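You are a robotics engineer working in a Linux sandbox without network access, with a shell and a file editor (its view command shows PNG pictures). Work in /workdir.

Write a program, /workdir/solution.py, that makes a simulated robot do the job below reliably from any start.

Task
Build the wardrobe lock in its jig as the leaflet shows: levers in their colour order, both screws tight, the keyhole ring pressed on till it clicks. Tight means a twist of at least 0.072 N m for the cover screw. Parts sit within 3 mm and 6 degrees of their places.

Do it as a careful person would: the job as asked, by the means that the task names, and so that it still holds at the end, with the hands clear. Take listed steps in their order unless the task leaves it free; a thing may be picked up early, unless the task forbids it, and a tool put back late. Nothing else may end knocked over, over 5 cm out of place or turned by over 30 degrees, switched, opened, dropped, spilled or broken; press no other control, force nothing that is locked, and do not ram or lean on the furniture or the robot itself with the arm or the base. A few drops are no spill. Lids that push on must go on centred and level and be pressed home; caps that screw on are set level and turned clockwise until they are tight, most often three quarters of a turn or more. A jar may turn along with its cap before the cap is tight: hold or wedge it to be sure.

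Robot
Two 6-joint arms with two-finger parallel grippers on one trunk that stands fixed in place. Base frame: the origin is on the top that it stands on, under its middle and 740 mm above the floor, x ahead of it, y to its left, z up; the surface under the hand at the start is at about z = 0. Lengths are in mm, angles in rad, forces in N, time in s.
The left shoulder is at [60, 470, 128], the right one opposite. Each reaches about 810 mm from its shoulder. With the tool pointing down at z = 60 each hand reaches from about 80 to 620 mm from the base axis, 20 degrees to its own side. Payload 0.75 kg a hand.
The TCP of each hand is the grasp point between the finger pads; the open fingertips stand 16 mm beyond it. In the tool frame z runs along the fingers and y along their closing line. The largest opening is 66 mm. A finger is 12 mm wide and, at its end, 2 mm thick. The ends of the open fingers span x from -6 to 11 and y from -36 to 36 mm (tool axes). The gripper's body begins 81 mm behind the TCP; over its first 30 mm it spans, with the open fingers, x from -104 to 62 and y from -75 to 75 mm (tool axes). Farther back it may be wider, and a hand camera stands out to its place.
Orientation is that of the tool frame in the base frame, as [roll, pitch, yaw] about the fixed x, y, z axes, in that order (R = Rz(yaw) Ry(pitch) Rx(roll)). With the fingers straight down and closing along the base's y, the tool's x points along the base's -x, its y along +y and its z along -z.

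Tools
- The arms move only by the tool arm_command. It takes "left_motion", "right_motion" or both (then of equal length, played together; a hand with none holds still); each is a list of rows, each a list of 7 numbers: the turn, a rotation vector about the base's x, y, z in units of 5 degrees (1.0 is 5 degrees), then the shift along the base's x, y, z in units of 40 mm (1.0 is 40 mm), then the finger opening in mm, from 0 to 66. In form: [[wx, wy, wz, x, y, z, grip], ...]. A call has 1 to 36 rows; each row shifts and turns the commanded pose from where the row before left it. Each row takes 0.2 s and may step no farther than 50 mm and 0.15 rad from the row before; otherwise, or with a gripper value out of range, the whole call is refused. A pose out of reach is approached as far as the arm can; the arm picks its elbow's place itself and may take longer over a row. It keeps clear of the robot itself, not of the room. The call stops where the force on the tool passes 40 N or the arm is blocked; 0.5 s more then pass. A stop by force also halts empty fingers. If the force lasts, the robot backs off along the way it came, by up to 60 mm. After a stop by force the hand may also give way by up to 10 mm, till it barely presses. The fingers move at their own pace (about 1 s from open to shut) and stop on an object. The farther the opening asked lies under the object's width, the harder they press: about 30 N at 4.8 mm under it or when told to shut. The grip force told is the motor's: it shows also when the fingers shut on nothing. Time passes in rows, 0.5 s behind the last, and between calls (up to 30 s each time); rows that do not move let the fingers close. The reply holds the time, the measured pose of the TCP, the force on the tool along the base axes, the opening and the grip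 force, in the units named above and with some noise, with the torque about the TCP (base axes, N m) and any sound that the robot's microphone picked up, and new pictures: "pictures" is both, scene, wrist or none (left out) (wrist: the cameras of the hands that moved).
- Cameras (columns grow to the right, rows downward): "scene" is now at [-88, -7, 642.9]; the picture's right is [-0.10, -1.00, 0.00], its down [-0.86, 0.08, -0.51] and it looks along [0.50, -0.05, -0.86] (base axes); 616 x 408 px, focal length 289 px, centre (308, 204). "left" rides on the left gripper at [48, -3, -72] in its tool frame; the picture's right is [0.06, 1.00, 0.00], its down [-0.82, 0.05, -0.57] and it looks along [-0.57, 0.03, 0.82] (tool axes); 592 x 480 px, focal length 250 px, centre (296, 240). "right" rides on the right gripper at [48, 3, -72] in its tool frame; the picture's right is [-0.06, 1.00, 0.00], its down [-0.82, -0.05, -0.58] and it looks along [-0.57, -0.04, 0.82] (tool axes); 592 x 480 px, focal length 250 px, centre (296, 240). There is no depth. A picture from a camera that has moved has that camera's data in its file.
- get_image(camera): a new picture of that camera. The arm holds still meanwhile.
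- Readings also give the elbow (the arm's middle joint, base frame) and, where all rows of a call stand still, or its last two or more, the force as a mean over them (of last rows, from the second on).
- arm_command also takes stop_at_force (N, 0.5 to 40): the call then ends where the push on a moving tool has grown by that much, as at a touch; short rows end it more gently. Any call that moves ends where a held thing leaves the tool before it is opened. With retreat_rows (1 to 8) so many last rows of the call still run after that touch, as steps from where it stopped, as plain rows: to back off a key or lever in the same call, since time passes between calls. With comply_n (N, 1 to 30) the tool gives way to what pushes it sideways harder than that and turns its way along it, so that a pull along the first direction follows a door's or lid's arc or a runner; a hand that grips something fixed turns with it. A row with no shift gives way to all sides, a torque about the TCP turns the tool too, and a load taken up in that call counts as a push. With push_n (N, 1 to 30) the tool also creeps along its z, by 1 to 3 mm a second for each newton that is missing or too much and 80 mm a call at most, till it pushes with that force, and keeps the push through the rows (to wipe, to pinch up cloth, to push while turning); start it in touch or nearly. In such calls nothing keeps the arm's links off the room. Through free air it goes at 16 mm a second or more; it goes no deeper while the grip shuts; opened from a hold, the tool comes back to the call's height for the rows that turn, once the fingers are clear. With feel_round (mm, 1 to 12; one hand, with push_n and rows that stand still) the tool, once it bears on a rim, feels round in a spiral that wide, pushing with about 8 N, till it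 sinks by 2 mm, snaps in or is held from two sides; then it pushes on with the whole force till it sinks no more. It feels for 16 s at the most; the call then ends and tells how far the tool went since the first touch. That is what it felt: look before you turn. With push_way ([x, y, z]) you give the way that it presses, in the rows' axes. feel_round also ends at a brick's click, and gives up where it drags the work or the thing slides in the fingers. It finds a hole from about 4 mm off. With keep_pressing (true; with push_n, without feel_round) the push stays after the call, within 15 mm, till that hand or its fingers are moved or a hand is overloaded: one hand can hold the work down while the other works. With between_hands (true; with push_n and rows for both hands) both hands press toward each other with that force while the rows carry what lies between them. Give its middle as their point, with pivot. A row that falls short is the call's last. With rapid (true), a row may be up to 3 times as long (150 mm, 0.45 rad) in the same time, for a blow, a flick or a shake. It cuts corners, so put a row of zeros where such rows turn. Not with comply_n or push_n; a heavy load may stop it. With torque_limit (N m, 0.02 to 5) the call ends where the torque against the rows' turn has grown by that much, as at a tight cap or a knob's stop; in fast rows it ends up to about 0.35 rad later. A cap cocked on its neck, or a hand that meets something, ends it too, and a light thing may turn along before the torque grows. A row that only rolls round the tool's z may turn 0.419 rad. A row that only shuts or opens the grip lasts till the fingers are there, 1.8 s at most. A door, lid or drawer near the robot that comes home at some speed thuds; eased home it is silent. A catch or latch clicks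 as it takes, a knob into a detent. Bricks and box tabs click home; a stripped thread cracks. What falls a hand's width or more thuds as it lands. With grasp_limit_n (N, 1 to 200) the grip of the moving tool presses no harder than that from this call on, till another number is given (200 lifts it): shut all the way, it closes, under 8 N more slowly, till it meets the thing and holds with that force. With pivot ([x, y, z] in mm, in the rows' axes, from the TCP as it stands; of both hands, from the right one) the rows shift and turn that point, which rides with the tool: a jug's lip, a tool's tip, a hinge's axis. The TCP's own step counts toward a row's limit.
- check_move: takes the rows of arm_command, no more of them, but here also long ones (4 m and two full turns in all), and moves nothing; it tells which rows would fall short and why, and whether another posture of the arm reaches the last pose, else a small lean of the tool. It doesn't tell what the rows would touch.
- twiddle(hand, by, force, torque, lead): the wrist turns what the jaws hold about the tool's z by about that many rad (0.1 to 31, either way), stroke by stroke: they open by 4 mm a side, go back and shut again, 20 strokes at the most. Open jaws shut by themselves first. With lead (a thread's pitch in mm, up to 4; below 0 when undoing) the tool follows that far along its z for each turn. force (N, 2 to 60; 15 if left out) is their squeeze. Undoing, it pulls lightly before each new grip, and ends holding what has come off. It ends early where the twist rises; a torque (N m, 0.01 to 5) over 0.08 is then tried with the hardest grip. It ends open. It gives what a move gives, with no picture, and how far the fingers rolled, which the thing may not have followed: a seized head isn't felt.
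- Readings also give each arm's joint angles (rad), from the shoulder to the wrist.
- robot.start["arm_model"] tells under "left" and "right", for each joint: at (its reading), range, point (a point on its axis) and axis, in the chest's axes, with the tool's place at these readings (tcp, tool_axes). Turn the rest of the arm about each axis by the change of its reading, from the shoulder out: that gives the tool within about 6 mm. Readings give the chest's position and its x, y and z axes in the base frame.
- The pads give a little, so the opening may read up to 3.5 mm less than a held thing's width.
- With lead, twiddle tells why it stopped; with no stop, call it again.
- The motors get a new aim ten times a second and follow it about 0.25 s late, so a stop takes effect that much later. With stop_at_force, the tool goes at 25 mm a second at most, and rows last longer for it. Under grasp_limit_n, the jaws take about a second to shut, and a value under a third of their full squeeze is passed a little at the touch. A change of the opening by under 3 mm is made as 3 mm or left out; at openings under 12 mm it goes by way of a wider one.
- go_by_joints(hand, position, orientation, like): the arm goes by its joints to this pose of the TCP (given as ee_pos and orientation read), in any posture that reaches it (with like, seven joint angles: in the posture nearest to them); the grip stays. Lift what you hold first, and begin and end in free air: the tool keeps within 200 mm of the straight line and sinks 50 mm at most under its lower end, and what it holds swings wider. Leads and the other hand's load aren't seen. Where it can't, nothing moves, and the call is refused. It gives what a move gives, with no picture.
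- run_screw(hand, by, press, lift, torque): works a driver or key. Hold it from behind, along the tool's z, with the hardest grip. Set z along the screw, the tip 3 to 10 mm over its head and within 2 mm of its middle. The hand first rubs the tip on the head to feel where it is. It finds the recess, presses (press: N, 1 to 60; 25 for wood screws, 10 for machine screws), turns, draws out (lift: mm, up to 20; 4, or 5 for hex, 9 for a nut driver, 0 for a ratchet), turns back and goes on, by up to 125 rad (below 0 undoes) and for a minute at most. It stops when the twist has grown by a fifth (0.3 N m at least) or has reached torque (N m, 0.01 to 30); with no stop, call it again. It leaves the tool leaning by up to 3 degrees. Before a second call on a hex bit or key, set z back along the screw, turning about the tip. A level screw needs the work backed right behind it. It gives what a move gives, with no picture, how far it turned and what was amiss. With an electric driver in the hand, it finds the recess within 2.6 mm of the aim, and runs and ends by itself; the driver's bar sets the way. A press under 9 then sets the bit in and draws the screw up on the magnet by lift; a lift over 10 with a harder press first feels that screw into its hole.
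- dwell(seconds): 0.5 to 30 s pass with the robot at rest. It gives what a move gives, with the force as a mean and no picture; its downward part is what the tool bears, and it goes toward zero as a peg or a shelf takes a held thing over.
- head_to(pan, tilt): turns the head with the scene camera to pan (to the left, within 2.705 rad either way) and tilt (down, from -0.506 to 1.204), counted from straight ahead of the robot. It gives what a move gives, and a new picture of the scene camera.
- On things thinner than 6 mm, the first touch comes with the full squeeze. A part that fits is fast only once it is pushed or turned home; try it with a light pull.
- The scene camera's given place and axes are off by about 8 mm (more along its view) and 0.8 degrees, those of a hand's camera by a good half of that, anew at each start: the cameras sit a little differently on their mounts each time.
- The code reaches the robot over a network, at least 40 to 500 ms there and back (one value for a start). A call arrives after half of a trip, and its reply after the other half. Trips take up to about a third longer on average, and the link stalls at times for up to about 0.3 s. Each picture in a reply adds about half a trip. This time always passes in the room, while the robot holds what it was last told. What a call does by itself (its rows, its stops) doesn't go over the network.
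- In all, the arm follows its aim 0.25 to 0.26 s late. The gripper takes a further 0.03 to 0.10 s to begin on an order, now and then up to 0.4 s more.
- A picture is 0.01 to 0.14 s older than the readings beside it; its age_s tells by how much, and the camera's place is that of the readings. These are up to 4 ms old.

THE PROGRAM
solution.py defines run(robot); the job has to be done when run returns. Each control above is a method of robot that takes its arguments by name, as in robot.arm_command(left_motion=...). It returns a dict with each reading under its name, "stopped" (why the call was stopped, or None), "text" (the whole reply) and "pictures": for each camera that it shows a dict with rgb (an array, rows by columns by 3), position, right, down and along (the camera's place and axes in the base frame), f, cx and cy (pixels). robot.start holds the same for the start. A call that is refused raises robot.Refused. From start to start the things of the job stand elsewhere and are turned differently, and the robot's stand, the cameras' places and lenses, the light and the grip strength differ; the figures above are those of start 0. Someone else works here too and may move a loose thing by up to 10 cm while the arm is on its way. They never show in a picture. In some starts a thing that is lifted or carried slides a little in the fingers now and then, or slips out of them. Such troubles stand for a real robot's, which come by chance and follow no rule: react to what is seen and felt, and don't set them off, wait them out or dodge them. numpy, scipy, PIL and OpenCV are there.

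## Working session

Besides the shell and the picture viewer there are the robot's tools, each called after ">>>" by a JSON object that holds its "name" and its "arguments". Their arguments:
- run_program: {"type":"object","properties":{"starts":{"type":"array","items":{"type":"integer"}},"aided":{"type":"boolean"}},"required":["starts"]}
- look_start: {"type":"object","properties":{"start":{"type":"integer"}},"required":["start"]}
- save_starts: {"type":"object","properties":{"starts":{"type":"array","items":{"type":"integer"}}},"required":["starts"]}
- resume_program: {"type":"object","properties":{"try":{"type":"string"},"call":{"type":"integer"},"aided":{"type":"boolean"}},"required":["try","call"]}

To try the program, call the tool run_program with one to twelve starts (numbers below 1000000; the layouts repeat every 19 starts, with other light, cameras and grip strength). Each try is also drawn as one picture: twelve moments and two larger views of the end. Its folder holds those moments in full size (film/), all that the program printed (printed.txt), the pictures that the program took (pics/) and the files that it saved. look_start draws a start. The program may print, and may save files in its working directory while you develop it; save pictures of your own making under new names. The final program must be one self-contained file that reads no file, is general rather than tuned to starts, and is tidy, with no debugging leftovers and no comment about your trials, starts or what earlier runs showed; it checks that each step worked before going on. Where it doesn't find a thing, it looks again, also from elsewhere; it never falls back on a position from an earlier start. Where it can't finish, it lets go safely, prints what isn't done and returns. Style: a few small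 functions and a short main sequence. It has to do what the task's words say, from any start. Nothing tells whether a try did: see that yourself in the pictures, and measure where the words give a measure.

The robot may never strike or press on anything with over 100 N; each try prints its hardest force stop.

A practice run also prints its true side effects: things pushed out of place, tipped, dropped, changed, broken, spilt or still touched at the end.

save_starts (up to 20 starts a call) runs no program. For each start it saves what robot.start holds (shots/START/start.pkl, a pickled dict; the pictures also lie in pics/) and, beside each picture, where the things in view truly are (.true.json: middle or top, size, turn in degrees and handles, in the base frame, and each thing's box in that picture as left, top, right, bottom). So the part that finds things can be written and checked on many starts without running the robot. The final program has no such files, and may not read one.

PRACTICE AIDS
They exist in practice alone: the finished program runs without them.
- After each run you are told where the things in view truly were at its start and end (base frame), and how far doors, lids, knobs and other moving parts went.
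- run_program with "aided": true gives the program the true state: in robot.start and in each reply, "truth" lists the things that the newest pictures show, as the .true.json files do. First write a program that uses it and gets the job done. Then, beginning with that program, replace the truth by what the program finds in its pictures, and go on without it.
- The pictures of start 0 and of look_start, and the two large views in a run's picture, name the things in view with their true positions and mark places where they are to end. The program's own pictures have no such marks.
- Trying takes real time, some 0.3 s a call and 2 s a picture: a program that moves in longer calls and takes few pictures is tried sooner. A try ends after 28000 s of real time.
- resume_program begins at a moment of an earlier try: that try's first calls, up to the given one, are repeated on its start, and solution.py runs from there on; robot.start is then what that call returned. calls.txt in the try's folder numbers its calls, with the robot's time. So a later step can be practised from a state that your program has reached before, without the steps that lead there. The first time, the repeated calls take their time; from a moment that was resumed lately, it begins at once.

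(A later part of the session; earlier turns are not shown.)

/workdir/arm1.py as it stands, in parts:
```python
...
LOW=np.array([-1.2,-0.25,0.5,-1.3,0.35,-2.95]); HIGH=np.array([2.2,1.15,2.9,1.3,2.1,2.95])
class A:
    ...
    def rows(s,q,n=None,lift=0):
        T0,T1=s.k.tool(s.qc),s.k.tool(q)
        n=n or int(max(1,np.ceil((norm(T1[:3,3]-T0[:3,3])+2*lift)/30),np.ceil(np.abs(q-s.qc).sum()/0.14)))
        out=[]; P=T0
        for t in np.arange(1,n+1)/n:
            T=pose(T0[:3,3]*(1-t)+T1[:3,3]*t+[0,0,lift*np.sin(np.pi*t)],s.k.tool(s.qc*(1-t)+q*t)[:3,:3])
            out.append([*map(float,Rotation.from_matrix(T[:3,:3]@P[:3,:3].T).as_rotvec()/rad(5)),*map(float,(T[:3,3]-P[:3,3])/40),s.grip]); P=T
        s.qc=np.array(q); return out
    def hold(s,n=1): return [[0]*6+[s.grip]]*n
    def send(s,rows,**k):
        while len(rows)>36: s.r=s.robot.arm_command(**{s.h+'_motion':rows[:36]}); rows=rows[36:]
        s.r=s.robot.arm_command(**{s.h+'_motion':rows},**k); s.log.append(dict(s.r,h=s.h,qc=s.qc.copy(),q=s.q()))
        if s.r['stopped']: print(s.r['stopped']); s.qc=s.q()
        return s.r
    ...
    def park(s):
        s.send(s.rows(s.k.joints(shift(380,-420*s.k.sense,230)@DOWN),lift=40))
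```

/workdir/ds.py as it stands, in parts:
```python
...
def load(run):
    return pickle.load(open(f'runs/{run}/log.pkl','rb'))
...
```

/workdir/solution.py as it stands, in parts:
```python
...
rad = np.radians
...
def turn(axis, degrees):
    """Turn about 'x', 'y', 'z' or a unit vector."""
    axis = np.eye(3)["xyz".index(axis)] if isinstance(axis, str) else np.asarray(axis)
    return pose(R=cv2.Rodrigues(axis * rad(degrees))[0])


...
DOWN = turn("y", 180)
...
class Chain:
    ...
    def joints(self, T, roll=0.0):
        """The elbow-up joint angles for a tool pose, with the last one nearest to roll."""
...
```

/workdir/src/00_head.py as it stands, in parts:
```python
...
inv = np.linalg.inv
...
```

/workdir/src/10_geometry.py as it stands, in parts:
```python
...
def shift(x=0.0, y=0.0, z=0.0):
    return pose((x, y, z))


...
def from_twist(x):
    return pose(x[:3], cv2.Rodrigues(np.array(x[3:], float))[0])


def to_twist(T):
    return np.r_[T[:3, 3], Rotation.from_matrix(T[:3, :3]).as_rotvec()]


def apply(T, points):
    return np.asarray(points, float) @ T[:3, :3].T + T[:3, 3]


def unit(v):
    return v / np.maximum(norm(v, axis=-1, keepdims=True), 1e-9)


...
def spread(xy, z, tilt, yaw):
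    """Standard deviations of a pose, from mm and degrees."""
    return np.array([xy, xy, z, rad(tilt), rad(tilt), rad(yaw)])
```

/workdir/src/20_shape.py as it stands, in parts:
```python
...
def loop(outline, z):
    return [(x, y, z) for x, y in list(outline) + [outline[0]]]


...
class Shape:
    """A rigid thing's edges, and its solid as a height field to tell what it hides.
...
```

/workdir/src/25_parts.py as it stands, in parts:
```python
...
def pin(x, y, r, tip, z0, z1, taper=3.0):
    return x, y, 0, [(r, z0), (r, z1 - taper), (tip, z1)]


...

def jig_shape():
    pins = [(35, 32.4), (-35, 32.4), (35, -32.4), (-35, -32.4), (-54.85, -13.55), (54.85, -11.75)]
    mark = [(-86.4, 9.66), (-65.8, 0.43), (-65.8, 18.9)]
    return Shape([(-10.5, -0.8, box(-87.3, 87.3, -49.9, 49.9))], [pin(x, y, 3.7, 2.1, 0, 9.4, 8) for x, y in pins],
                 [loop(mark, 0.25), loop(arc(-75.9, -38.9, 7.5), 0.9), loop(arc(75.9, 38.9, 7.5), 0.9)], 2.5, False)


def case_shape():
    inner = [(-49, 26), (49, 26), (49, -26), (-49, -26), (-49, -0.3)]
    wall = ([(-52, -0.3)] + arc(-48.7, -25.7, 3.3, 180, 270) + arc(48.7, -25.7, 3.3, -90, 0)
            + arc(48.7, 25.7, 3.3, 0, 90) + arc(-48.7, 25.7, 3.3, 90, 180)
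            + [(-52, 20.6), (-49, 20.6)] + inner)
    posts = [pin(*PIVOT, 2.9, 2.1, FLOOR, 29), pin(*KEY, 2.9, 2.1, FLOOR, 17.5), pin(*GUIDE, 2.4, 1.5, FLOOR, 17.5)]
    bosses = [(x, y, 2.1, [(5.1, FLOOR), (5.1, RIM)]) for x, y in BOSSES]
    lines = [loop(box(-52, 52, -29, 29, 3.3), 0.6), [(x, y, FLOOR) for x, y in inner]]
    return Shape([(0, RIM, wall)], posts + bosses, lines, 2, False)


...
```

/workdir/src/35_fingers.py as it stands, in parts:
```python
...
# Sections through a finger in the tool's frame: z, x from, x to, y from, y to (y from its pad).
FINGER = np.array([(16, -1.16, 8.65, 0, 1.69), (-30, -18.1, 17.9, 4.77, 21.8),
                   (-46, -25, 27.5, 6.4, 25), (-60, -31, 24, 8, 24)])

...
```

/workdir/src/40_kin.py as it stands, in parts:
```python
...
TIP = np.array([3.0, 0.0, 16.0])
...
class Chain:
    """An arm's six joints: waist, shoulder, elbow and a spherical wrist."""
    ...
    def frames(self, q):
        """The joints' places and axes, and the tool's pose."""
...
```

```bash
cd /workdir && cat > t2.py <<'E'
exec(open('dev.py').read())
from scipy.optimize import least_squares
D=pickle.load(open('v/kin.pkl','rb'))
def grav(k,q):
    P,A,T=k.frames(q)
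    ms=[((P[1]+P[2])/2,.9,1),((P[2]+P[3])/2,.8,2),(T[:3,3]-T[:3,2]*120+T[:3,0]*10,.9,5)]
    return np.array([sum(m*9.81e-3*np.cross(c-P[j],[0,0,-1])@A[j] for c,m,n in ms if j<=n) for j in range(6)])
def run(use):
  print('==',use)
  for (s,h),((mount,T0,O),kd) in D.items():
    k=Chain.__new__(Chain); k.__dict__=kd
    G=[grav(k,o['q']) for o in O]
    W=[np.linalg.cholesky(inv(inv(o['I'])+np.diag(spread(.1,.1,.03,.03)**2))).T for o in O]
    sig=dict(off=[.03]*6,sag=[.01]*6,play=[.005]*6,base=[3,3,3,.01,.01,.01],mnt=[2,2,2,.01,.01,.01],jig=[10,10,.5,.001,.001,.001],gain=[.01]*6,scale=[.03]*6)
    S=np.concatenate([sig[u] for u in use])
    def res(x,raw=False):
        p={u:np.zeros(6) for u in sig}; p.update({u:(x*S)[6*i:6*i+6] for i,u in enumerate(use)}); R=[]
        for o,g,w in zip(O,G,W):
            q=o['q']+p['off']+p['sag']*g+p['play']*np.sign(o['q']-o['qp'])+p['gain']*(o['q']-[1,.5,1.2,0,1.4,0])
            tool=shift(*k.shoulder)@from_twist(p['base'])@shift(*-k.shoulder)@k.tool(q)@shift(0,0,16)@from_twist(p['mnt'])@shift(0,0,-16)
            seen=inv(o['tool']@mount)@o['T']; seen[:3,3]*=1+p['scale'][0]
            e=to_twist(inv(T0@from_twist(p['jig']))@tool@mount@seen)
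            R.append(e if raw else w@e)
        return np.array(R) if raw else np.r_[np.ravel(R),x]
    r=least_squares(res,np.zeros(len(S)),loss='soft_l1'); R=res(r.x,True); R[:,3:]*=57.3
    print(s,h,'cost %.0f'%r.cost,'rms',np.sqrt((R**2).mean(0)),*['\n     '+u+str((r.x*S)[6*i:6*i+6]*(1e3 if u in('off','sag','play','gain','scale') else np.array([1,1,1,1e3,1e3,1e3]))) for i,u in enumerate(use) if u in sys.argv[2:]])
run(sys.argv[1].split(','))
E
python t2.py jig,off,mnt,scale jig off mnt scale; python t2.py jig,off,mnt,scale,gain gain scale; python t2.py jig,off,mnt,scale,sag sag;  python t2.py jig,off,mnt,scale,base base
```

```text
== ['jig', 'off', 'mnt', 'scale']
3 right cost 86 rms [0.17 0.25 0.46 0.5  0.26 0.08] 
     jig[10.76  2.61  0.2  -0.64  0.29  0.01] 
     off[ 11.     3.81   2.57 -28.46  -7.7  -47.49] 
     mnt[-0.64  0.1   0.09 -2.94  2.95 -2.94] 
     scale[27.6  0.   0.   0.   0.   0. ]
3 left cost 92 rms [0.19 0.25 0.45 0.44 0.2  0.09] 
     jig[10.2   3.11  0.14  3.49  0.19  0.  ] 
     off[  2.05  -6.01  15.3   -5.39 -22.56  29.84] 
     mnt[ 0.02 -0.02 -0.41  1.6   1.36 -2.42] 
     scale[34.24  0.    0.    0.    0.    0.  ]
9 right cost 94 rms [0.18 0.25 0.59 0.37 0.27 0.08] 
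     jig[ 9.07  4.45 -0.13 -6.    1.24  0.05] 
     off[-14.05   6.72   0.07  35.38  -5.98  -2.1 ] 
     mnt[-0.96  0.01  0.79 -1.75  3.65 -0.23] 
     scale[25.29  0.    0.    0.    0.    0.  ]
9 left cost 86 rms [0.19 0.17 0.39 0.4  0.22 0.08] 
     jig[ 9.3   8.31  1.86  9.68  4.56 -0.01] 
     off[  9.99  -1.67  -5.76 -24.6  -19.91 -33.3 ] 
     mnt[-0.12  0.06 -0.33  3.97  3.31  2.56] 
     scale[34.15  0.    0.    0.    0.    0.  ]
11 right cost 108 rms [0.33 0.28 1.03 0.68 0.45 0.1 ] 
     jig[ 7.58 -0.97  0.68  2.83 -1.39  0.03] 
     off[-19.12  -5.15   4.66  59.11   9.36  50.88] 
     mnt[-0.6   0.23  0.05 -1.23  0.06  3.  ] 
     scale[27.01  0.    0.    0.    0.    0.  ]
11 left cost 143 rms [0.25 0.33 0.64 0.39 0.26 0.13] 
     jig[ 7.52 -8.2   3.69 10.66  0.45  0.06] 
     off[ 20.91   2.58  -8.33 -60.09  72.26 -55.43] 
     mnt[-0.46 -0.05 -0.02 -0.    3.1   3.07] 
     scale[29.04  0.    0.    0.    0.    0.  ]
== ['jig', 'off', 'mnt', 'scale', 'gain']
3 right cost 85 rms [0.17 0.26 0.45 0.5  0.26 0.08] 
     scale[26.93  0.    0.   -0.    0.    0.  ] 
     gain[-1.35  1.18  0.66 -0.69  0.35 -0.13]
3 left cost 90 rms [0.19 0.25 0.43 0.43 0.21 0.09] 
     scale[34.17  0.   -0.    0.    0.    0.  ] 
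     gain[ 0.9   0.08 -0.92 -1.94 -2.43 -0.14]
9 right cost 90 rms [0.18 0.22 0.56 0.36 0.26 0.09] 
     scale[19.98  0.   -0.   -0.   -0.    0.  ] 
     gain[-5.96 -3.49 -2.73  2.27  0.53 -0.11]
9 left cost 82 rms [0.16 0.18 0.38 0.39 0.23 0.08] 
     scale[38.51 -0.   -0.    0.   -0.   -0.  ] 
     gain[ 1.94  1.22  3.29  0.27  0.43 -0.12]
11 right cost 101 rms [0.32 0.29 1.04 0.64 0.45 0.1 ] 
     scale[26.44 -0.   -0.    0.    0.    0.  ] 
     gain[ 0.47 -1.32 -2.79 -3.5  -4.97  0.31]
11 left cost 129 rms [0.27 0.35 0.61 0.35 0.29 0.14] 
     scale[27.7  0.  -0.  -0.   0.  -0. ] 
     gain[-4.43 -8.57 -2.67 -5.62 -4.03 -0.66]
== ['jig', 'off', 'mnt', 'scale', 'sag']
3 right cost 83 rms [0.17 0.25 0.44 0.47 0.27 0.08] 
     sag[ -0.     0.29   0.95   5.08   3.94 -31.16]
3 left cost 90 rms [0.2  0.26 0.44 0.42 0.21 0.09] 
     sag[-0.    0.06 -0.72  1.21  3.89 -3.28]
9 right cost 89 rms [0.2  0.24 0.52 0.34 0.27 0.08] 
     sag[ 0.    0.22  2.3   1.97  1.69 -8.16]
9 left cost 79 rms [0.15 0.18 0.31 0.38 0.23 0.08] 
     sag[-0.   -0.42 -2.58  0.88  5.65 -6.57]
11 right cost 100 rms [0.31 0.3  1.03 0.62 0.46 0.09] 
     sag[ 0.    0.25  1.81  4.97  5.61 -2.7 ]
11 left cost 121 rms [0.27 0.33 0.53 0.31 0.3  0.14] 
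     sag[-0.   -0.37  2.36 16.6  13.38 -7.32]
== ['jig', 'off', 'mnt', 'scale', 'base']
3 right cost 84 rms [0.18 0.26 0.46 0.45 0.27 0.08] 
     base[-0.23  0.67 -0.24 -8.11  1.    1.01]
3 left cost 87 rms [0.18 0.25 0.43 0.44 0.2  0.09] 
     base[-0.2   0.63  0.33  6.23  7.04 -0.23]
9 right cost 87 rms [0.19 0.25 0.59 0.35 0.27 0.08] 
     base[-0.4   0.6  -0.4  -4.07 -6.62 -1.33]
9 left cost 67 rms [0.18 0.16 0.37 0.39 0.22 0.08] 
     base[-0.51  0.61 -2.44  4.37 14.9  -0.93]
11 right cost 99 rms [0.33 0.27 1.08 0.66 0.45 0.1 ] 
     base[ 0.14  0.53 -0.47 -9.64 10.98 -1.7 ]
11 left cost 110 rms [0.26 0.32 0.56 0.31 0.28 0.12] 
     base[ 0.61  0.46 -1.34 24.96 24.94 -1.76]
```

```bash
cd /workdir && python - <<'E'
s=open('src/25_parts.py').read()
a=s.index('def jig_shape'); b=s.index('def case_shape')
s=s[:a]+'''def jig_shape():
    pins = [(36, 33.3), (-36, 33.3), (36, -33.3), (-36, -33.3), (-56.4, -13.95), (56.4, -12.1)]
    mark = [(-88.9, 9.95), (-67.7, 0.45), (-67.7, 19.45)]
    return Shape([(-10.5, -0.8, box(-89.8, 89.8, -51.3, 51.3))], [pin(x, y, 3.8, 2.15, 0, 9.7, 8.3) for x, y in pins],
                 [loop(mark, 0.25), loop(arc(-78, -40, 7.7), 0.9), loop(arc(78, 40, 7.7), 0.9)], 2.5, False)


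'''+s[b:]
open('src/25_parts.py','w').write(s)
s=open('src/35_fingers.py').read()
s=s.replace('''[(16, -1.16, 8.65, 0, 1.69), (-30, -18.1, 17.9, 4.77, 21.8),
                   (-46, -25, 27.5, 6.4, 25), (-60, -31, 24, 8, 24)]''','''[(16, -1.6, 8.2, 0, 1.69), (-30, -18.65, 17.35, 4.77, 21.8),
                   (-46, -25.5, 27, 6.4, 25), (-60, -31.5, 23.5, 8, 24)]''')
open('src/35_fingers.py','w').write(s)
E
cat > exp.py <<'E'
def run(robot):
    log=[]; L=A(robot,'left',log); R=A(robot,'right',log)
    rng=np.random.default_rng(1); out=[]
    L.park(); R.park()
    def rec(a,tag,**k): out.append(dict(h=a.h,tag=tag,q=a.q(),qc=a.qc.copy(),t=a.r['time_s'],F=a.r[a.h+'_contact_force'],**k))
    for a in (R,L):
        s=a.k.sense
        for rep in range(2):
            T=shift(330,-250*s+rep*50*s,200)@turn('z',30*rep)@DOWN
            a.r=robot.go_by_joints(hand=a.h,position=T[:3,3].tolist(),orientation=Rotation.from_matrix(T[:3,:3]).as_euler('xyz').tolist())
            a.qc=a.k.joints(T); print(a.r['text'][-300:] if rep==0 else '', (a.q()-a.qc)*1e3, a.r['time_s'])
            a.send(a.hold(3)); print('hold',(a.q()-a.qc)*1e3)
        for i in range(14):
            r=rng.uniform(280,575); b=rng.uniform(35,75)
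            T=shift(60+r*np.cos(rad(b)),s*(-470+r*np.sin(rad(b))),90)@turn('z',s*b+rng.uniform(-120,120))@turn('y',rng.uniform(-20,20))@DOWN
            q=a.k.joints(T); qu=a.k.joints(shift(0,0,40)@T)
            if (q<LOW).any() or (q>HIGH).any() or (qu<LOW).any(): continue
            a.send(a.rows(qu)); rec(a,'up')
            a.send(a.rows(q,4)); rec(a,'down')
            for n in (1,2,1,2):
                back=np.array([0,0,0,1,1,1])*rng.choice([-1,1],6)
                goal=a.qc+np.r_[0,0,0,rng.uniform(-3,3,3)]*1e-3
                a.send(a.rows(goal+back*.02,1)+a.hold(1)+a.rows(goal,n)); rec(a,'wrist',n=n,back=back)
            for k in range(5):
                a.send(a.rows(a.qc+[0,.004,0,0,0,0],1)); rec(a,'sh')
            for k in range(4):
                a.send(a.rows(a.qc+[0,0,0,.002,.002,.002],1)); rec(a,'wstep')
        a.park()
    pickle.dump(out,open('log.pkl','wb'))
E
cat src/00*.py src/10*.py src/40*.py arm1.py exp.py > solution.py
```

```text
(no output)
```

>>> {"name": "run_program", "arguments": {"starts": [3,11]}}

```text
start 3: the program ran to its end; ended at 625 s after 419 calls; force stops 0; side effects: none; picture: runs/008_start3/film.png
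truly, at the start (base frame, mm): lock case middle [214.0, -266.0, 27.0], turned 90.0 degrees; lock bolt middle [313.0, -239.0, 31.0], turned -90.0 degrees; guide sleeve middle [155.0, 87.0, 9.0], turned 66.0 degrees; key barrel middle [328.0, 73.0, 14.0], turned 80.0 degrees; red lock lever middle [352.0, 250.0, 23.0], turned -90.0 degrees; white lock lever middle [233.0, 178.0, 23.0], turned -93.0 degrees; blue lock lever middle [293.0, 250.0, 23.0], turned -89.0 degrees; purple lock lever middle [352.0, 158.0, 23.0], turned -90.0 degrees; green lock lever middle [230.0, 258.0, 23.0], turned -90.0 degrees; black lock lever middle [295.0, 169.0, 23.0], turned -89.0 degrees; lock cover middle [388.0, -247.0, 23.0], turned -90.0 degrees; cover screw middle [462.0, -295.0, 4.0], turned -47.0 degrees; keyhole ring middle [442.0, -14.0, 4.0], turned 49.0 degrees; lock leaflet middle [582.0, -30.0, 133.0], turned -90.0 degrees; cross screwdriver middle [378.0, -397.0, 15.0], turned 26.0 degrees; new spring middle [243.0, 510.0, 20.0], turned -90.0 degrees
truly, at the end (base frame, mm): lock case middle [214.0, -266.0, 27.0], turned 90.0 degrees; lock bolt middle [313.0, -239.0, 31.0], turned -90.0 degrees; guide sleeve middle [155.0, 87.0, 9.0], turned 66.0 degrees; key barrel middle [328.0, 73.0, 14.0], turned 80.0 degrees; red lock lever middle [352.0, 250.0, 23.0], turned -90.0 degrees; white lock lever middle [233.0, 178.0, 23.0], turned -93.0 degrees; blue lock lever middle [293.0, 250.0, 23.0], turned -89.0 degrees; purple lock lever middle [352.0, 158.0, 23.0], turned -90.0 degrees; green lock lever middle [230.0, 258.0, 23.0], turned -90.0 degrees; black lock lever middle [295.0, 169.0, 23.0], turned -89.0 degrees; lock cover middle [388.0, -247.0, 23.0], turned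 -90.0 degrees; keyhole ring middle [442.0, -14.0, 4.0], turned 49.0 degrees; cross screwdriver middle [378.0, -397.0, 15.0], turned 26.0 degrees; new spring middle [243.0, 510.0, 20.0], turned -90.0 degrees; handle leaflet middle [582.0, 690.0, 133.0], turned -90.0 degrees
rque: [-0.13, 0.26, 0.01]
right_width: 66.0
right_grasp_force: 0.0
right_joint angles: [0.677, -0.033, 0.0, 1.705, 0.002, 1.47, 0.679]
right_elbow: [98.8, -439.0, 430.1]
chest position: [0.0, -0.0, 128.1]
chest axes: [[1.0, 0.0, 0.0], [0.0, 1.0, 0.0], [0.0, 0.0, 1.0]]
head pan, tilt: [-0.222, 1.012] [-5.64 -0.96  1.46  1.88 -0.72 -4.24] 9.8
hold [-2.58  3.2   1.63  1.29 -0.72 -1.12]
 [-2.75  3.74 12.38 -1.16  0.8   6.31] 12.5
hold [-0.36  3.97 11.4  -1.45  0.57  4.73]
ue: [-0.07, -0.1, -0.04]
right_width: 66.0
right_grasp_force: 0.1
right_joint angles: [0.154, -0.089, 0.0, 1.696, -0.003, 1.559, 0.15]
right_elbow: [92.0, -464.8, 432.0]
chest position: [0.0, -0.0, 128.1]
chest axes: [[1.0, 0.0, 0.0], [0.0, 1.0, 0.0], [0.0, 0.0, 1.0]]
head pan, tilt: [-0.222, 1.012] [-3.89 -1.99  1.33  4.07 -0.03 -5.88] 329.0
hold [-2.63 -1.58  1.85  4.07 -0.97 -4.63]
 [-3.35 -0.16 14.31  1.77 -1.65 -5.54] 331.9
hold [-3.18  1.53 12.82  1.79 -1.85 -3.36]

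start 11: the program ran to its end; ended at 558 s after 419 calls; force stops 0; side effects: none; picture: runs/008_start11/film.png
truly, at the start (base frame, mm): lock case middle [268.0, -181.0, 27.0], turned -146.0 degrees; lock bolt middle [363.0, -189.0, 31.0], turned -90.0 degrees; guide sleeve middle [488.0, 88.0, 9.0], turned -96.0 degrees; key barrel middle [203.0, 160.0, 14.0], turned 97.0 degrees; red lock lever middle [406.0, 311.0, 23.0], turned -92.0 degrees; white lock lever middle [282.0, 208.0, 23.0], turned -90.0 degrees; blue lock lever middle [347.0, 309.0, 23.0], turned -84.0 degrees; purple lock lever middle [401.0, 203.0, 23.0], turned -91.0 degrees; green lock lever middle [280.0, 308.0, 23.0], turned -90.0 degrees; black lock lever middle [341.0, 208.0, 23.0], turned -90.0 degrees; lock cover middle [429.0, -193.0, 23.0], turned -91.0 degrees; cover screw middle [492.0, 256.0, 4.0], turned -82.0 degrees; keyhole ring middle [508.0, -236.0, 4.0], turned -108.0 degrees; lock leaflet middle [629.0, 31.0, 133.0], turned -90.0 degrees; cross screwdriver middle [251.0, -364.0, 15.0], turned 7.0 degrees; new spring middle [293.0, 560.0, 20.0], turned -90.0 degrees
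truly, at the end (base frame, mm): lock case middle [268.0, -181.0, 27.0], turned -146.0 degrees; lock bolt middle [363.0, -189.0, 31.0], turned -90.0 degrees; guide sleeve middle [488.0, 88.0, 9.0], turned -96.0 degrees; key barrel middle [203.0, 160.0, 14.0], turned 97.0 degrees; red lock lever middle [406.0, 311.0, 23.0], turned -92.0 degrees; white lock lever middle [282.0, 208.0, 23.0], turned -90.0 degrees; blue lock lever middle [347.0, 309.0, 23.0], turned -84.0 degrees; purple lock lever middle [401.0, 203.0, 23.0], turned -91.0 degrees; green lock lever middle [280.0, 308.0, 23.0], turned -90.0 degrees; black lock lever middle [341.0, 208.0, 23.0], turned -90.0 degrees; lock cover middle [429.0, -193.0, 23.0], turned -91.0 degrees; cover screw middle [492.0, 256.0, 4.0], turned -82.0 degrees; cover screw middle [440.0, -294.0, 4.0], turned 4.0 degrees; keyhole ring middle [508.0, -236.0, 4.0], turned -108.0 degrees; cross screwdriver middle [251.0, -364.0, 15.0], turned 7.0 degrees; new spring middle [293.0, 560.0, 20.0], turned -90.0 degrees
orque: [-0.11, 0.28, 0.01]
right_width: 66.1
right_grasp_force: 0.1
right_joint angles: [0.679, -0.031, 0.0, 1.702, 0.002, 1.473, 0.679]
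right_elbow: [99.0, -439.0, 430.1]
chest position: [0.1, 0.1, 127.9]
chest axes: [[1.0, 0.0, 0.0], [0.0, 1.0, 0.0], [0.0, 0.0, 1.0]]
head pan, tilt: [0.082, 0.955] [-5.3  -0.36 -0.59  1.58  2.24 -3.86] 10.5
hold [-0.34  3.03  0.49 -1.53  0.3  -0.78]
 [-2.56 -2.33 20.07 -0.82 -7.15  6.5 ] 12.9
hold [-1.74  0.73 14.5  -0.59 -3.68  3.29]
ue: [-0.07, -0.28, -0.03]
right_width: 66.1
right_grasp_force: 0.1
right_joint angles: [0.161, -0.079, 0.0, 1.688, -0.005, 1.564, 0.164]
right_elbow: [94.9, -463.9, 432.1]
chest position: [0.1, 0.1, 127.9]
chest axes: [[1.0, 0.0, 0.0], [0.0, 1.0, 0.0], [0.0, 0.0, 1.0]]
head pan, tilt: [0.082, 0.955] [-5.11 -0.41  1.49  0.8   0.85 -3.6 ] 294.7
hold [-4.    0.71  1.18  0.8   0.03 -2.49]
 [-4.24  1.19 16.6  -0.45 -4.85 -7.22] 297.2
hold [-3.69  1.92 16.   -0.43 -4.98 -5.67]
```

```bash
cd /workdir && cat > t.py <<'E'
exec(open('dev.py').read())
np.set_printoptions(precision=1)
for s in (3,11):
    O=load(f'008_start{s}')
    for h in ('right','left'):
        R=[o for o in O if o['h']==h]
        print('=====',s,h)
        D=[(o,R[i-1]) for i,o in enumerate(R) if o['tag']=='down']
        if h=='right':
          for o,p in D[:6]: print('down',o['qc'][1:3].round(2)*10,'move',(o['qc']-p['qc'])*1e3,'lag',(o['q']-o['qc'])*1e3,'uplag',(p['q']-p['qc'])*1e3)
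        for n in (1,2):
            W=[(o,R[i-1]) for i,o in enumerate(R) if o['tag']=='wrist' and o['n']==n]
            E=np.array([((o['q']-o['qc'])*o['back'])[3:] for o,p in W])*1e3; B=np.array([(o['q']-p['q'])[:3] for o,p in W])*1e3
            print('wrist',n,E.mean(0),E.std(0),'big moved',np.abs(B).mean(0),np.abs(B).max(0),'dt',np.mean([o['t']-p['t'] for o,p in W]))
        S=np.array([(o['q']-R[i-1]['q']) for i,o in enumerate(R) if o['tag']=='sh'])*1e3
        print('sh steps',S[:25,1],'others',np.abs(S).mean(0),np.abs(S).max(0))
        S=np.array([(o['q']-R[i-1]['q']) for i,o in enumerate(R) if o['tag']=='wstep'])*1e3
        print('wsteps',S[:16,3:].T)
E
python t.py
```

```text
===== 3 right
down [ 3.6 15.8] move [   0.    41.    76.8    8.5 -112.1  -37.4] lag [-1.5  4.8 -3.5 -5.8  2.5  5.1] uplag [-2.6  6.6 14.3 -6.3  0.5 -2.4]
down [-1.5 22.4] move [   0.    63.2   83.9    3.7 -147.1   -5.6] lag [-1.2 -0.8 -3.2 -0.3  5.2  1.7] uplag [-3.2 26.9 -0.8  4.2  1.5  1.3]
down [ 6.8 10.1] move [   0.    10.3  115.4    0.1 -125.6   -2.5] lag [ -1.3  14.  -15.3   1.3  11.8   4.3] uplag [-1.1  6.4 14.   1.3 -5.   6.3]
down [ 6.2 11.3] move [   0.    20.2   99.2    4.1 -116.1  -28.1] lag [ 0.7 10.5 -5.2 -3.2  5.4  0.6] uplag [ 2.6  9.8 18.5 -4.6 -6.1 -6.9]
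down [ 0.  20.7] move [   0.    57.1   79.    22.  -131.9  -40.3] lag [-3.6  6.7 -7.6 -5.3  6.4  5.6] uplag [-7.6 36.1 -9.6  2.   4.7 -6.9]
down [-1. 22.] move [   0.    61.4   82.5  -21.4 -138.    45.8] lag [-8.5  4.9 -8.2  8.1  3.9 -9.9] uplag [ -9.6  33.5  -9.7   9.7  -4.3 -11. ]
wrist 1 [3.3 5.4 5.8] [3.4 3.7 5.3] big moved [0.9 1.8 2.8] [ 6.4  7.1 13.9] dt 1.4250000000000018
wrist 2 [3.4 5.3 2.4] [2.6 3.4 4.7] big moved [0.7 0.8 1.5] [1.9 2.2 5.1] dt 1.6178571428571413
sh steps [ 0.2  3.3  1.1  6.9  0.2  0.9  2.6  6.9  1.9  1.7  0.5  2.3  0.7  7.3 -0.7  0.6  3.3  5.2 -1.3 10.7  0.1  3.6  5.4  0.6  6.1] others [0.4 2.9 1.2 1.1 2.3 1.2] [ 1.6 10.7 11.4  4.9 10.4  3.8]
wsteps [[ 0.4  0.   2.6  2.  -3.   8.3  0.  -4.  -0.2 -0.1  0.   0.2 -0.   0.   3.   0.1]
 [ 2.2  0.  -0.5  9.4  1.5 -1.7  0.   7.4  4.7  3.7  0.   4.8  0.1  0.   5.9  0.9]
 [ 0.8  0.   3.5  3.   5.6 -1.1  0.  10.7 -0.6  0.6  0.   5.4  0.2  0.  -1.8 -0. ]]
===== 3 left
wrist 1 [4.3 3.7 5.2] [2.8 6.8 4.4] big moved [0.7 2.1 3.5] [ 3.9  7.  14.1] dt 1.4038461538461517
wrist 2 [3.8 4.6 5.3] [2.7 6.4 4.4] big moved [0.7 1.  1.3] [2.8 2.8 5.7] dt 1.6038461538461557
sh steps [-0.7  3.3  7.7  1.8  2.9  0.3  1.3  4.   6.9  1.3  2.1 -1.2  6.7  3.8  5.4 -1.4  1.   0.9 -1.7  1.1  0.4 -0.6  8.4  4.7  3. ] others [0.5 2.9 1.3 1.3 2.5 1.4] [ 3.3  8.4  6.7  6.5 12.8 15.6]
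wsteps [[ 1.2 -0.4  2.2  0.6  3.3 -0.  -0.1  1.  -0.  -1.1  1.2  7.9  0.   0.1  9.7  0.9]
 [ 3.6  2.2  1.1  2.7 -1.9  4.4  2.2  0.4 -0.3 -4.3 -0.2  6.2  0.  -0.1  4.4  0.9]
 [-0.3  3.8 -2.2  4.1 -1.2 -0.  -0.6  5.5  0.1  0.8  4.5 -0.3  0.   7.   0.9 -0.4]]
===== 11 right
down [ 3.6 15.8] move [   0.    41.    76.9    8.5 -112.1  -37.4] lag [ 0.1  5.1 -8.  -8.5  6.8  3.8] uplag [-2.6  0.9 18.7 -7.6 -1.6 -8.4]
down [-1.5 22.4] move [   0.    63.2   84.     3.7 -147.1   -5.6] lag [-1.5  4.6 -6.  -1.6  6.4 -2.5] uplag [-1.3 34.9 -7.2 -1.7  4.5 10.6]
down [ 6.8 10.1] move [   0.    10.2  115.5    0.1 -125.6   -2.5] lag [ -0.6  11.4 -10.6  -0.7   5.7   5.2] uplag [-0.4  8.6 10.  -0.7 -3.2  5. ]
down [ 6.2 11.3] move [   0.    20.2   99.3    4.1 -116.2  -28.1] lag [  2.3  10.9 -10.2  -3.6   8.2   5.2] uplag [ 4.3 13.5  1.  -5.6 -0.5 -0.1]
down [ 0.  20.7] move [   0.    57.1   79.1   21.9 -131.9  -40.3] lag [ -4.    7.5 -10.5  -5.6   8.5  -1.9] uplag [ -6.3  38.2 -13.1  -2.8  11.1  -5.8]
down [-1. 22.] move [   0.    61.3   82.6  -21.4 -138.1   45.8] lag [ -2.8   8.4 -14.6   2.6   8.   -8.9] uplag [ -5.8  37.1 -10.2   1.3  -4.4  -7.7]
wrist 1 [4.5 6.1 4.9] [3.2 5.3 5.4] big moved [1.  1.8 2.5] [3.2 5.7 6.6] dt 1.2607142857142855
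wrist 2 [3.1 5.2 2.7] [2.9 4.9 5.2] big moved [0.8 1.  1.9] [2.9 3.9 8.5] dt 1.471428571428573
sh steps [-0.4  2.   3.3  2.7  2.  -0.6  1.6  5.1  3.7  0.5  0.8  0.1  3.7  1.5  5.6 -1.1  3.1  4.8  1.4  8.2 -0.9  3.4  9.5  0.7  3.1] others [0.4 2.8 1.3 0.9 2.8 0.9] [ 1.5 10.5 12.3  3.1 11.1  7.3]
wsteps [[ 1.5  0.3  0.   7.2  0.   3.3 -2.1 -1.9 -0.1  0.   0.   2.2  0.2  0.   0.   1.4]
 [ 6.7 -0.9  0.   1.6  0.  12.3  1.9 -0.2  8.4  0.3  0.   6.1  1.7 -0.2  0.   0.6]
 [-0.5  1.8  0.  -0.1  0.  -2.4  2.5  7.1 -0.4  0.1  0.   4.8  3.9  1.1  0.   5.7]]
===== 11 left
wrist 1 [3.1 5.4 4.8] [2.9 4.8 4. ] big moved [0.8 1.6 3.9] [ 4.   5.3 14.9] dt 1.2730769230769283
wrist 2 [2.8 4.7 3.6] [3.  5.8 4.2] big moved [0.4 0.9 1.7] [1.1 2.5 6.7] dt 1.4576923076923067
sh steps [ 1.3  6.8  0.3  5.1  4.6 -1.   4.5  1.9  7.1  5.5  1.   0.1  1.5  2.9  8.4 -1.4  2.6 -1.9  2.  -0.4 -0.   4.8  4.5  3.2  3.6] others [0.4 3.1 1.4 1.3 2.7 1.3] [ 1.5  9.   5.4  7.1 10.2  9. ]
wsteps [[-0.   0.6 -0.7  0.   0.3  0.   2.6  0.   1.3  4.6  5.2  2.  -0.7  6.1  1.2 -1.7]
 [-0.4  4.   1.2  0.  -1.2  0.   6.5  0.3 -2.5  8.9  2.9 -0.1 -0.4 -6.4 -3.9  0.6]
 [ 0.2 -0.5  7.6  0.  -0.   0.   0.6 -0.  -0.5 -4.3  5.4  0.2  0.6  5.2 -1.1  6.9]]
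```

```bash
cd /workdir && cat > t.py <<'E'
exec(open('dev.py').read())
np.set_printoptions(precision=1,formatter={'float':lambda x:'%6.1f'%x})
st=pickle.load(open('shots/3/start.pkl','rb')); k=Chain(st,'right')
Os=[[o for o in load(f'008_start{s}') if o['h']=='right'] for s in (3,11)]
for i in list(range(0,15))+list(range(45,60)):
    o=Os[0][i]; p=Os[0][i-1]
    print('%-6s'%o['tag'],'dcmd',(o['qc']-p['qc'])*1e3,*[(O[i]['q']-O[i]['qc'])*1e3 for O in Os],'%.1f'%(o['t']-p['t']))
E
python t.py
```

```text
up     dcmd [  45.3 -474.9  665.6  338.1 -131.7 -162.9] [  -2.6    6.6   14.3   -6.3    0.5   -2.4] [  -2.6    0.9   18.7   -7.6   -1.6   -8.4] -303.2
down   dcmd [   0.0   41.0   76.8    8.5 -112.1  -37.4] [  -1.5    4.8   -3.5   -5.8    2.5    5.1] [   0.1    5.1   -8.0   -8.5    6.8    3.8] 1.6
wrist  dcmd [   0.0    0.0    0.0   -0.5    0.3   -2.8] [  -0.3    5.9    2.2   -6.0   -6.6    2.4] [   0.1   10.0   -4.3   -8.2    1.3    7.0] 1.4
wrist  dcmd [   0.0    0.0    0.0    1.7   -1.2   -0.3] [  -1.3    6.7    3.1    0.2    4.9   -5.8] [   0.2    9.7   -1.9    1.7    5.3   -6.1] 1.6
wrist  dcmd [   0.0    0.0    0.0   -1.4    1.5   -1.3] [  -1.0    8.0    3.4   -6.2    2.5   -6.2] [  -0.1   10.0    2.8   -5.0   -1.5   -4.2] 1.4
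wrist  dcmd [   0.0    0.0    0.0    1.3    0.2   -1.3] [  -0.5    7.4    4.2    1.3    5.8    5.3] [  -0.8   10.4    2.7   -0.8    4.4    3.3] 1.6
sh     dcmd [   0.0    4.0    0.0    0.0    0.0    0.0] [  -0.6    3.6    3.3    0.1    0.1    2.0] [  -0.6    5.9    4.0   -0.6   -3.1    1.3] 1.0
sh     dcmd [   0.0    4.0    0.0    0.0    0.0    0.0] [  -0.5    2.9    6.6   -0.2   -3.8   -1.7] [  -1.0    4.0    5.5   -1.8   -2.2    2.1] 1.1
sh     dcmd [   0.0    4.0    0.0    0.0    0.0    0.0] [  -0.8    0.0    8.4    0.2   -3.8   -1.1] [  -0.1    3.3    3.1   -3.0    0.7    2.1] 1.0
sh     dcmd [   0.0    4.0    0.0    0.0    0.0    0.0] [  -0.6    2.9    7.7   -0.3   -3.5   -0.7] [  -0.9    2.0    3.1   -2.0   -4.1    2.1] 1.0
sh     dcmd [   0.0    4.0    0.0    0.0    0.0    0.0] [  -0.6   -0.8    8.8   -0.2   -4.7   -1.3] [  -0.8   -0.0    3.9   -2.1   -5.8    1.3] 1.0
wstep  dcmd [   0.0    0.0    0.0    2.0    2.0    2.0] [  -1.2    3.4    9.2   -1.8   -4.5   -2.4] [  -0.6    6.3    4.5   -2.6   -1.1   -1.2] 1.1
wstep  dcmd [   0.0    0.0    0.0    2.0    2.0    2.0] [  -1.2    3.4    9.2   -3.8   -6.5   -4.4] [  -0.5    5.9    5.3   -4.2   -4.0   -1.3] 1.0
wstep  dcmd [   0.0    0.0    0.0    2.0    2.0    2.0] [   1.3    3.8    8.6   -3.2   -9.0   -2.9] [  -0.5    5.9    5.3   -6.2   -6.0   -3.3] 1.0
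wstep  dcmd [   0.0    0.0    0.0    2.0    2.0    2.0] [   0.7    6.3    7.4   -3.2   -1.6   -1.9] [  -0.2    5.6    5.5   -1.0   -6.4   -5.4] 1.0
up     dcmd [-637.9  -98.6   22.4  205.9   19.3  111.1] [   2.6    9.8   18.5   -4.6   -6.1   -6.9] [   4.3   13.5    1.0   -5.6   -0.5   -0.1] 2.8
down   dcmd [   0.0   20.2   99.2    4.1 -116.1  -28.1] [   0.7   10.5   -5.2   -3.2    5.4    0.6] [   2.3   10.9  -10.2   -3.6    8.2    5.2] 1.7
wrist  dcmd [   0.0    0.0    0.0   -1.9   -0.6   -3.0] [  -0.6   16.0   -4.8   -8.4   -2.0    7.3] [   2.2   16.6   -7.8   -8.7   -2.1    5.7] 1.5
wrist  dcmd [   0.0    0.0    0.0    0.8   -0.7    1.4] [  -1.3   15.1   -2.3   -2.5    3.4   -3.3] [   2.0   17.4   -8.9   -4.3   12.8    2.2] 1.7
wrist  dcmd [   0.0    0.0    0.0    0.8    1.9   -0.9] [  -0.2   16.3   -4.8   -6.8    9.9    8.6] [   1.9   17.0   -8.1   -9.8   14.7    9.8] 1.5
wrist  dcmd [   0.0    0.0    0.0   -1.5   -1.5   -2.6] [  -0.4   16.6   -4.2   -8.7    7.8    2.6] [   1.9   16.6   -7.1   -7.6   12.2    4.3] 1.6
sh     dcmd [   0.0    4.0    0.0    0.0    0.0    0.0] [   0.0   13.2   -5.5   -7.7    7.8    4.9] [   2.1   11.5   -4.8   -6.0    4.9    3.9] 0.9
sh     dcmd [   0.0    4.0    0.0    0.0    0.0    0.0] [  -0.2   12.5   -4.5   -5.3    5.5    3.2] [   1.7   10.6   -6.0   -3.9    2.4    0.7] 1.1
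sh     dcmd [   0.0    4.0    0.0    0.0    0.0    0.0] [  -0.2   13.6   -5.7   -4.6    8.2    4.2] [   2.1   11.4   -6.3   -3.1    5.7    0.9] 1.0
sh     dcmd [   0.0    4.0    0.0    0.0    0.0    0.0] [   0.4    8.3   -2.0   -4.8    1.8    4.3] [   1.6    8.9   -6.1   -2.2    2.1   -0.2] 1.0
sh     dcmd [   0.0    4.0    0.0    0.0    0.0    0.0] [   0.2   15.0   -6.0   -1.6    4.4    4.8] [   1.6   13.1   -6.0   -1.9    6.6   -0.1] 1.0
wstep  dcmd [   0.0    0.0    0.0    2.0    2.0    2.0] [   0.4   15.2   -6.4   -3.6    2.5    3.0] [   1.5   14.0   -7.5   -3.7    6.3    1.8] 1.0
wstep  dcmd [   0.0    0.0    0.0    2.0    2.0    2.0] [   0.4   15.2   -6.4   -5.6    0.5    1.0] [   1.7   14.0   -7.6   -5.7    4.1    0.9] 1.0
wstep  dcmd [   0.0    0.0    0.0    2.0    2.0    2.0] [   0.1   17.7   -4.7   -4.7    4.4   -2.8] [   1.7   14.0   -7.6   -7.7    2.1   -1.1] 0.9
wstep  dcmd [   0.0    0.0    0.0    2.0    2.0    2.0] [   0.1   17.6   -4.5   -6.6    3.3   -4.9] [   2.1   13.1   -5.8   -8.3    0.6    2.6] 1.0
```

```bash
cd /workdir && cat > t.py <<'E'
exec(open('dev.py').read())
for s in (3,11):
  st=pickle.load(open(f'shots/{s}/start.pkl','rb'))
  for h in ('right','left'):
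    k=Chain(st,h); R=[o for o in load(f'008_start{s}') if o['h']==h]
    tip=lambda q:apply(k.tool(q),TIP)
    def loc(o,d):
        u=unit((tip(o['qc'])-k.shoulder)*[1,1,0]); return np.array([d@u,np.cross(u,d)[2],d[2]])
    for tag in ('down','wrist','sh','wstep'):
        E=np.array([loc(o,tip(o['q'])-tip(o['qc'])) for o in R if o['tag']==tag])
        Dl=np.array([loc(o,tip(o['q'])-tip(R[i-1]['q'])-tip(o['qc'])+tip(R[i-1]['qc'])) for i,o in enumerate(R) if o['tag']==tag])
        dq=np.array([o['q']-R[i-1]['q'] for i,o in enumerate(R) if o['tag']==tag])
        print(s,h,'%-6s'%tag,'err',E.mean(0),E.std(0),'step err',Dl.mean(0),Dl.std(0),'corr el/wr %.2f'%np.corrcoef(dq[:,2],dq[:,4])[0,1])
E
python t.py
```

```text
3 right down   err [ 0.12 -1.13 -2.24] [1.2  0.83 3.68] step err [1.5  0.08 6.34] [2.19 0.68 2.85] corr el/wr -0.34
3 right wrist  err [-0.77 -1.3  -4.89] [1.76 1.06 3.47] step err [-0.35  0.03 -0.74] [1.49 1.12 1.07] corr el/wr -0.24
3 right sh     err [-0.48 -1.11 -2.93] [1.1  0.94 2.44] step err [ 0.19 -0.01  0.58] [0.63 0.28 1.16] corr el/wr -0.57
3 right wstep  err [-0.02 -1.29 -3.52] [1.43 0.83 2.21] step err [ 0.05 -0.05 -0.43] [0.57 0.52 0.57] corr el/wr -0.33
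3 left down   err [-0.29 -1.86 -1.11] [1.18 0.7  5.16] step err [ 0.95 -0.1   7.42] [1.42 0.68 4.46] corr el/wr -0.36
3 left wrist  err [-1.27 -1.42 -4.22] [1.94 1.14 5.33] step err [-0.28  0.15 -0.89] [1.54 1.16 1.27] corr el/wr -0.30
3 left sh     err [-0.93 -1.44 -2.39] [1.6  0.9  4.22] step err [ 0.09 -0.03  0.59] [0.6  0.31 1.11] corr el/wr -0.71
3 left wstep  err [-0.69 -1.   -2.73] [1.42 0.91 2.74] step err [ 0.07  0.12 -0.32] [0.55 0.43 0.54] corr el/wr -0.49
11 right down   err [ 0.5  -1.42 -1.75] [1.14 1.06 3.  ] step err [1.79 0.17 6.62] [1.73 0.47 3.11] corr el/wr -0.33
11 right wrist  err [-0.44 -1.58 -4.35] [1.83 1.15 3.16] step err [-0.41  0.02 -0.8 ] [1.51 1.15 0.94] corr el/wr -0.43
11 right sh     err [-0.5  -1.35 -3.01] [1.3  1.01 2.55] step err [ 0.11 -0.01  0.45] [0.73 0.23 1.19] corr el/wr -0.64
11 right wstep  err [-0.59 -1.9  -3.78] [1.39 1.03 2.06] step err [ 0.02 -0.13 -0.31] [0.63 0.4  0.66] corr el/wr -0.60
11 left down   err [-0.52 -1.7  -3.01] [1.35 1.17 6.9 ] step err [0.68 0.17 5.59] [1.96 0.72 4.98] corr el/wr -0.54
11 left wrist  err [-1.35 -1.51 -5.97] [2.16 1.17 6.89] step err [-0.21  0.07 -0.83] [1.72 1.02 1.22] corr el/wr -0.21
11 left sh     err [-1.12 -1.58 -4.21] [1.71 0.68 5.26] step err [ 0.02 -0.03  0.57] [0.68 0.35 1.31] corr el/wr -0.55
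11 left wstep  err [-0.87 -1.01 -4.38] [1.62 0.74 3.71] step err [ 0.12  0.2  -0.31] [0.69 0.37 0.65] corr el/wr -0.31
```

```bash
cd /workdir && cat > exp.py <<'E'
def run(robot):
    np.set_printoptions(formatter={'float':lambda x:'%6.1f'%x})
    log=[]; a=A(robot,'right',log); s=1
    T=shift(330,-150,150)@DOWN
    a.r=robot.go_by_joints(hand=a.h,position=T[:3,3].tolist(),orientation=Rotation.from_matrix(T[:3,:3]).as_euler('xyz').tolist()); a.qc=a.k.joints(T)
    def p(tag): print('%-8s'%tag,(a.q()-a.qc)*1e3,a.T()[:3,3]-a.k.tool(a.qc)[:3,3],np.array(a.r['right_contact_force']),'%.1f'%a.r['time_s'])
    def mv(x,y,z,n=1,**k): a.send(a.rows(a.k.joints(shift(x,y,z)@a.k.tool(a.qc)),n),**k)
    mv(0,0,-40,4); p('down')
    for i in range(5): a.send(a.hold(1)); p('hold1')
    for i in range(3): a.r=robot.dwell(seconds=3); p('dwell')
    for i in range(3): a.send(a.hold(10)); p('hold10')
    for i in range(8): mv(0,0.1,0); p('y0.1')
    for i in range(10): mv(0,0.5,0); p('y0.5')
    for i in range(10): mv(0,-0.5,0); p('y-.5')
    for i in range(10): mv(0,0,-1); p('z-1')
    for i in range(6): mv(0,0,-3,10); p('z-3/10')
    mv(0,0,30,2); p('up')
    for i in range(6): mv(0,0,-5,2,stop_at_force=20); p('z-5 f')
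    for i in range(6): mv(3,0,0,20); p('x3/20')
E
cat src/00*.py src/10*.py src/40*.py arm1.py exp.py > solution.py
```

```text
(no output)
```

>>> {"name": "run_program", "arguments": {"starts": [3]}}

```text
start 3: the program ran to its end; ended at 120 s after 70 calls; force stops 0; side effects: none; picture: runs/009_start3/film.png
truly, at the start (base frame, mm): lock case middle [214.0, -266.0, 27.0], turned 90.0 degrees; lock bolt middle [313.0, -239.0, 31.0], turned -90.0 degrees; guide sleeve middle [155.0, 87.0, 9.0], turned 66.0 degrees; key barrel middle [328.0, 73.0, 14.0], turned 80.0 degrees; red lock lever middle [352.0, 250.0, 23.0], turned -90.0 degrees; white lock lever middle [233.0, 178.0, 23.0], turned -93.0 degrees; blue lock lever middle [293.0, 250.0, 23.0], turned -89.0 degrees; purple lock lever middle [352.0, 158.0, 23.0], turned -90.0 degrees; green lock lever middle [230.0, 258.0, 23.0], turned -90.0 degrees; black lock lever middle [295.0, 169.0, 23.0], turned -89.0 degrees; lock cover middle [388.0, -247.0, 23.0], turned -90.0 degrees; cover screw middle [462.0, -295.0, 4.0], turned -47.0 degrees; keyhole ring middle [442.0, -14.0, 4.0], turned 49.0 degrees; lock leaflet middle [582.0, -30.0, 133.0], turned -90.0 degrees; cross screwdriver middle [378.0, -397.0, 15.0], turned 26.0 degrees; new spring middle [243.0, 510.0, 20.0], turned -90.0 degrees
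truly, at the end (base frame, mm): lock case middle [214.0, -266.0, 27.0], turned 90.0 degrees; lock bolt middle [313.0, -239.0, 31.0], turned -90.0 degrees; guide sleeve middle [155.0, 87.0, 9.0], turned 66.0 degrees; key barrel middle [328.0, 73.0, 14.0], turned 80.0 degrees; red lock lever middle [352.0, 250.0, 23.0], turned -90.0 degrees; white lock lever middle [233.0, 178.0, 23.0], turned -93.0 degrees; blue lock lever middle [293.0, 250.0, 23.0], turned -89.0 degrees; purple lock lever middle [352.0, 158.0, 23.0], turned -90.0 degrees; green lock lever middle [230.0, 258.0, 23.0], turned -90.0 degrees; black lock lever middle [295.0, 169.0, 23.0], turned -89.0 degrees; lock cover middle [388.0, -247.0, 23.0], turned -90.0 degrees; cover screw middle [462.0, -295.0, 4.0], turned -47.0 degrees; keyhole ring middle [442.0, -14.0, 4.0], turned 49.0 degrees; cross screwdriver middle [378.0, -397.0, 15.0], turned 26.0 degrees; lock leaflet middle [582.0, -30.0, 133.0], turned -90.0 degrees; new spring middle [243.0, 510.0, 20.0], turned -90.0 degrees
-1      [   2.8    7.8   -0.3   -1.4   -1.3    4.8] [  -0.6    0.7   -3.2] [   1.5    3.3    5.3] 62.1
z-1      [   2.7    7.3    0.9   -1.1    0.9    4.6] [  -1.1    0.1   -3.3] [   1.3    4.5    4.8] 63.0
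z-1      [   2.6    6.2    2.5   -1.1    0.3    4.5] [  -1.3   -0.2   -3.3] [   2.4    3.4    5.0] 64.0
z-1      [   2.6    5.2    2.2   -1.1    1.6    4.5] [  -1.4   -0.3   -2.8] [   3.2    4.1    3.3] 65.0
z-1      [   2.5    3.8    1.8   -1.4    0.6    4.5] [  -1.1   -0.1   -2.1] [  -0.6    0.9    4.1] 66.0
z-3/10   [   2.2    3.4    2.5   -1.4    0.4    4.2] [  -1.1   -0.3   -2.1] [   1.0    0.9    3.2] 68.8
z-3/10   [   2.2    4.5   -0.6   -0.0    0.8    3.8] [  -0.8    0.5   -1.7] [   0.5    1.7    4.9] 71.6
z-3/10   [   1.1    2.2    5.3   -0.0   -2.8    2.7] [  -1.1   -0.6   -2.4] [   0.7    2.3    4.6] 74.5
z-3/10   [   1.7    3.1    2.5   -0.0   -0.9    3.3] [  -1.0   -0.1   -2.0] [  -1.0   -0.5    3.7] 77.3
z-3/10   [   1.8    3.2   -0.6   -0.8    1.4    3.7] [  -0.6    0.2   -1.2] [   1.1    0.8    5.4] 80.1
z-3/10   [   1.4    2.7    4.2   -0.0   -2.2    3.0] [  -1.1   -0.4   -2.3] [  -1.3   -0.3    2.6] 83.0
up       [   1.0   33.2   21.9    0.6  -12.1    1.9] [  -3.6   -3.5  -20.0] [  -0.9   -1.5   -8.2] 84.2
z-5 f    [   1.1   27.5   10.4   -0.6    0.1    2.6] [  -2.8   -2.8  -14.4] [   1.6    1.9   -3.3] 85.4
z-5 f    [   1.1   22.6    0.1    0.4    1.8    2.4] [  -1.1   -0.5   -9.5] [   5.9    8.8    1.7] 86.6
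z-5 f    [   0.7   17.0    1.4    0.5   -0.2    2.0] [  -0.9   -0.5   -7.5] [   5.6    6.6    2.7] 87.8
z-5 f    [   1.3   12.1   -0.9   -0.2   -0.1    2.9] [  -0.5    0.2   -4.8] [   3.7    3.9    4.0] 89.0
z-5 f    [   1.7    4.4    4.2   -1.4   -2.4    3.8] [  -1.0   -0.5   -3.0] [   2.6    3.0    4.5] 90.2
z-5 f    [   1.0    2.5    1.6    0.6   -1.6    2.4] [  -0.6    0.1   -1.5] [   1.4    2.9    5.3] 91.4
x3/20    [   3.5    1.0   11.6   -1.4   -6.3    5.6] [  -2.5   -1.1   -3.6] [  -4.3   -3.4    3.1] 96.2
x3/20    [   3.7    0.4   17.5   -0.3   -6.9    5.4] [  -3.9   -2.2   -5.0] [ -10.4   -9.8   -2.1] 101.0
x3/20    [   4.1   -1.6   19.8   -0.3   -7.2    5.8] [  -4.4   -2.5   -4.8] [  -7.9   -9.9   -0.6] 105.8
x3/20    [   2.4    1.2   16.2   -0.4   -6.4    4.2] [  -3.3   -2.3   -5.0] [  -7.6   -7.5   -1.4] 110.6
x3/20    [   5.8    1.0   19.0   -0.2   -6.2    7.4] [  -5.0   -2.0   -5.7] [  -7.7   -8.0   -2.0] 115.5
x3/20    [   4.4   -2.0   24.8   -0.3   -8.9    6.1] [  -5.3   -3.2   -6.0] [  -9.7   -9.6   -1.4] 120.3
```

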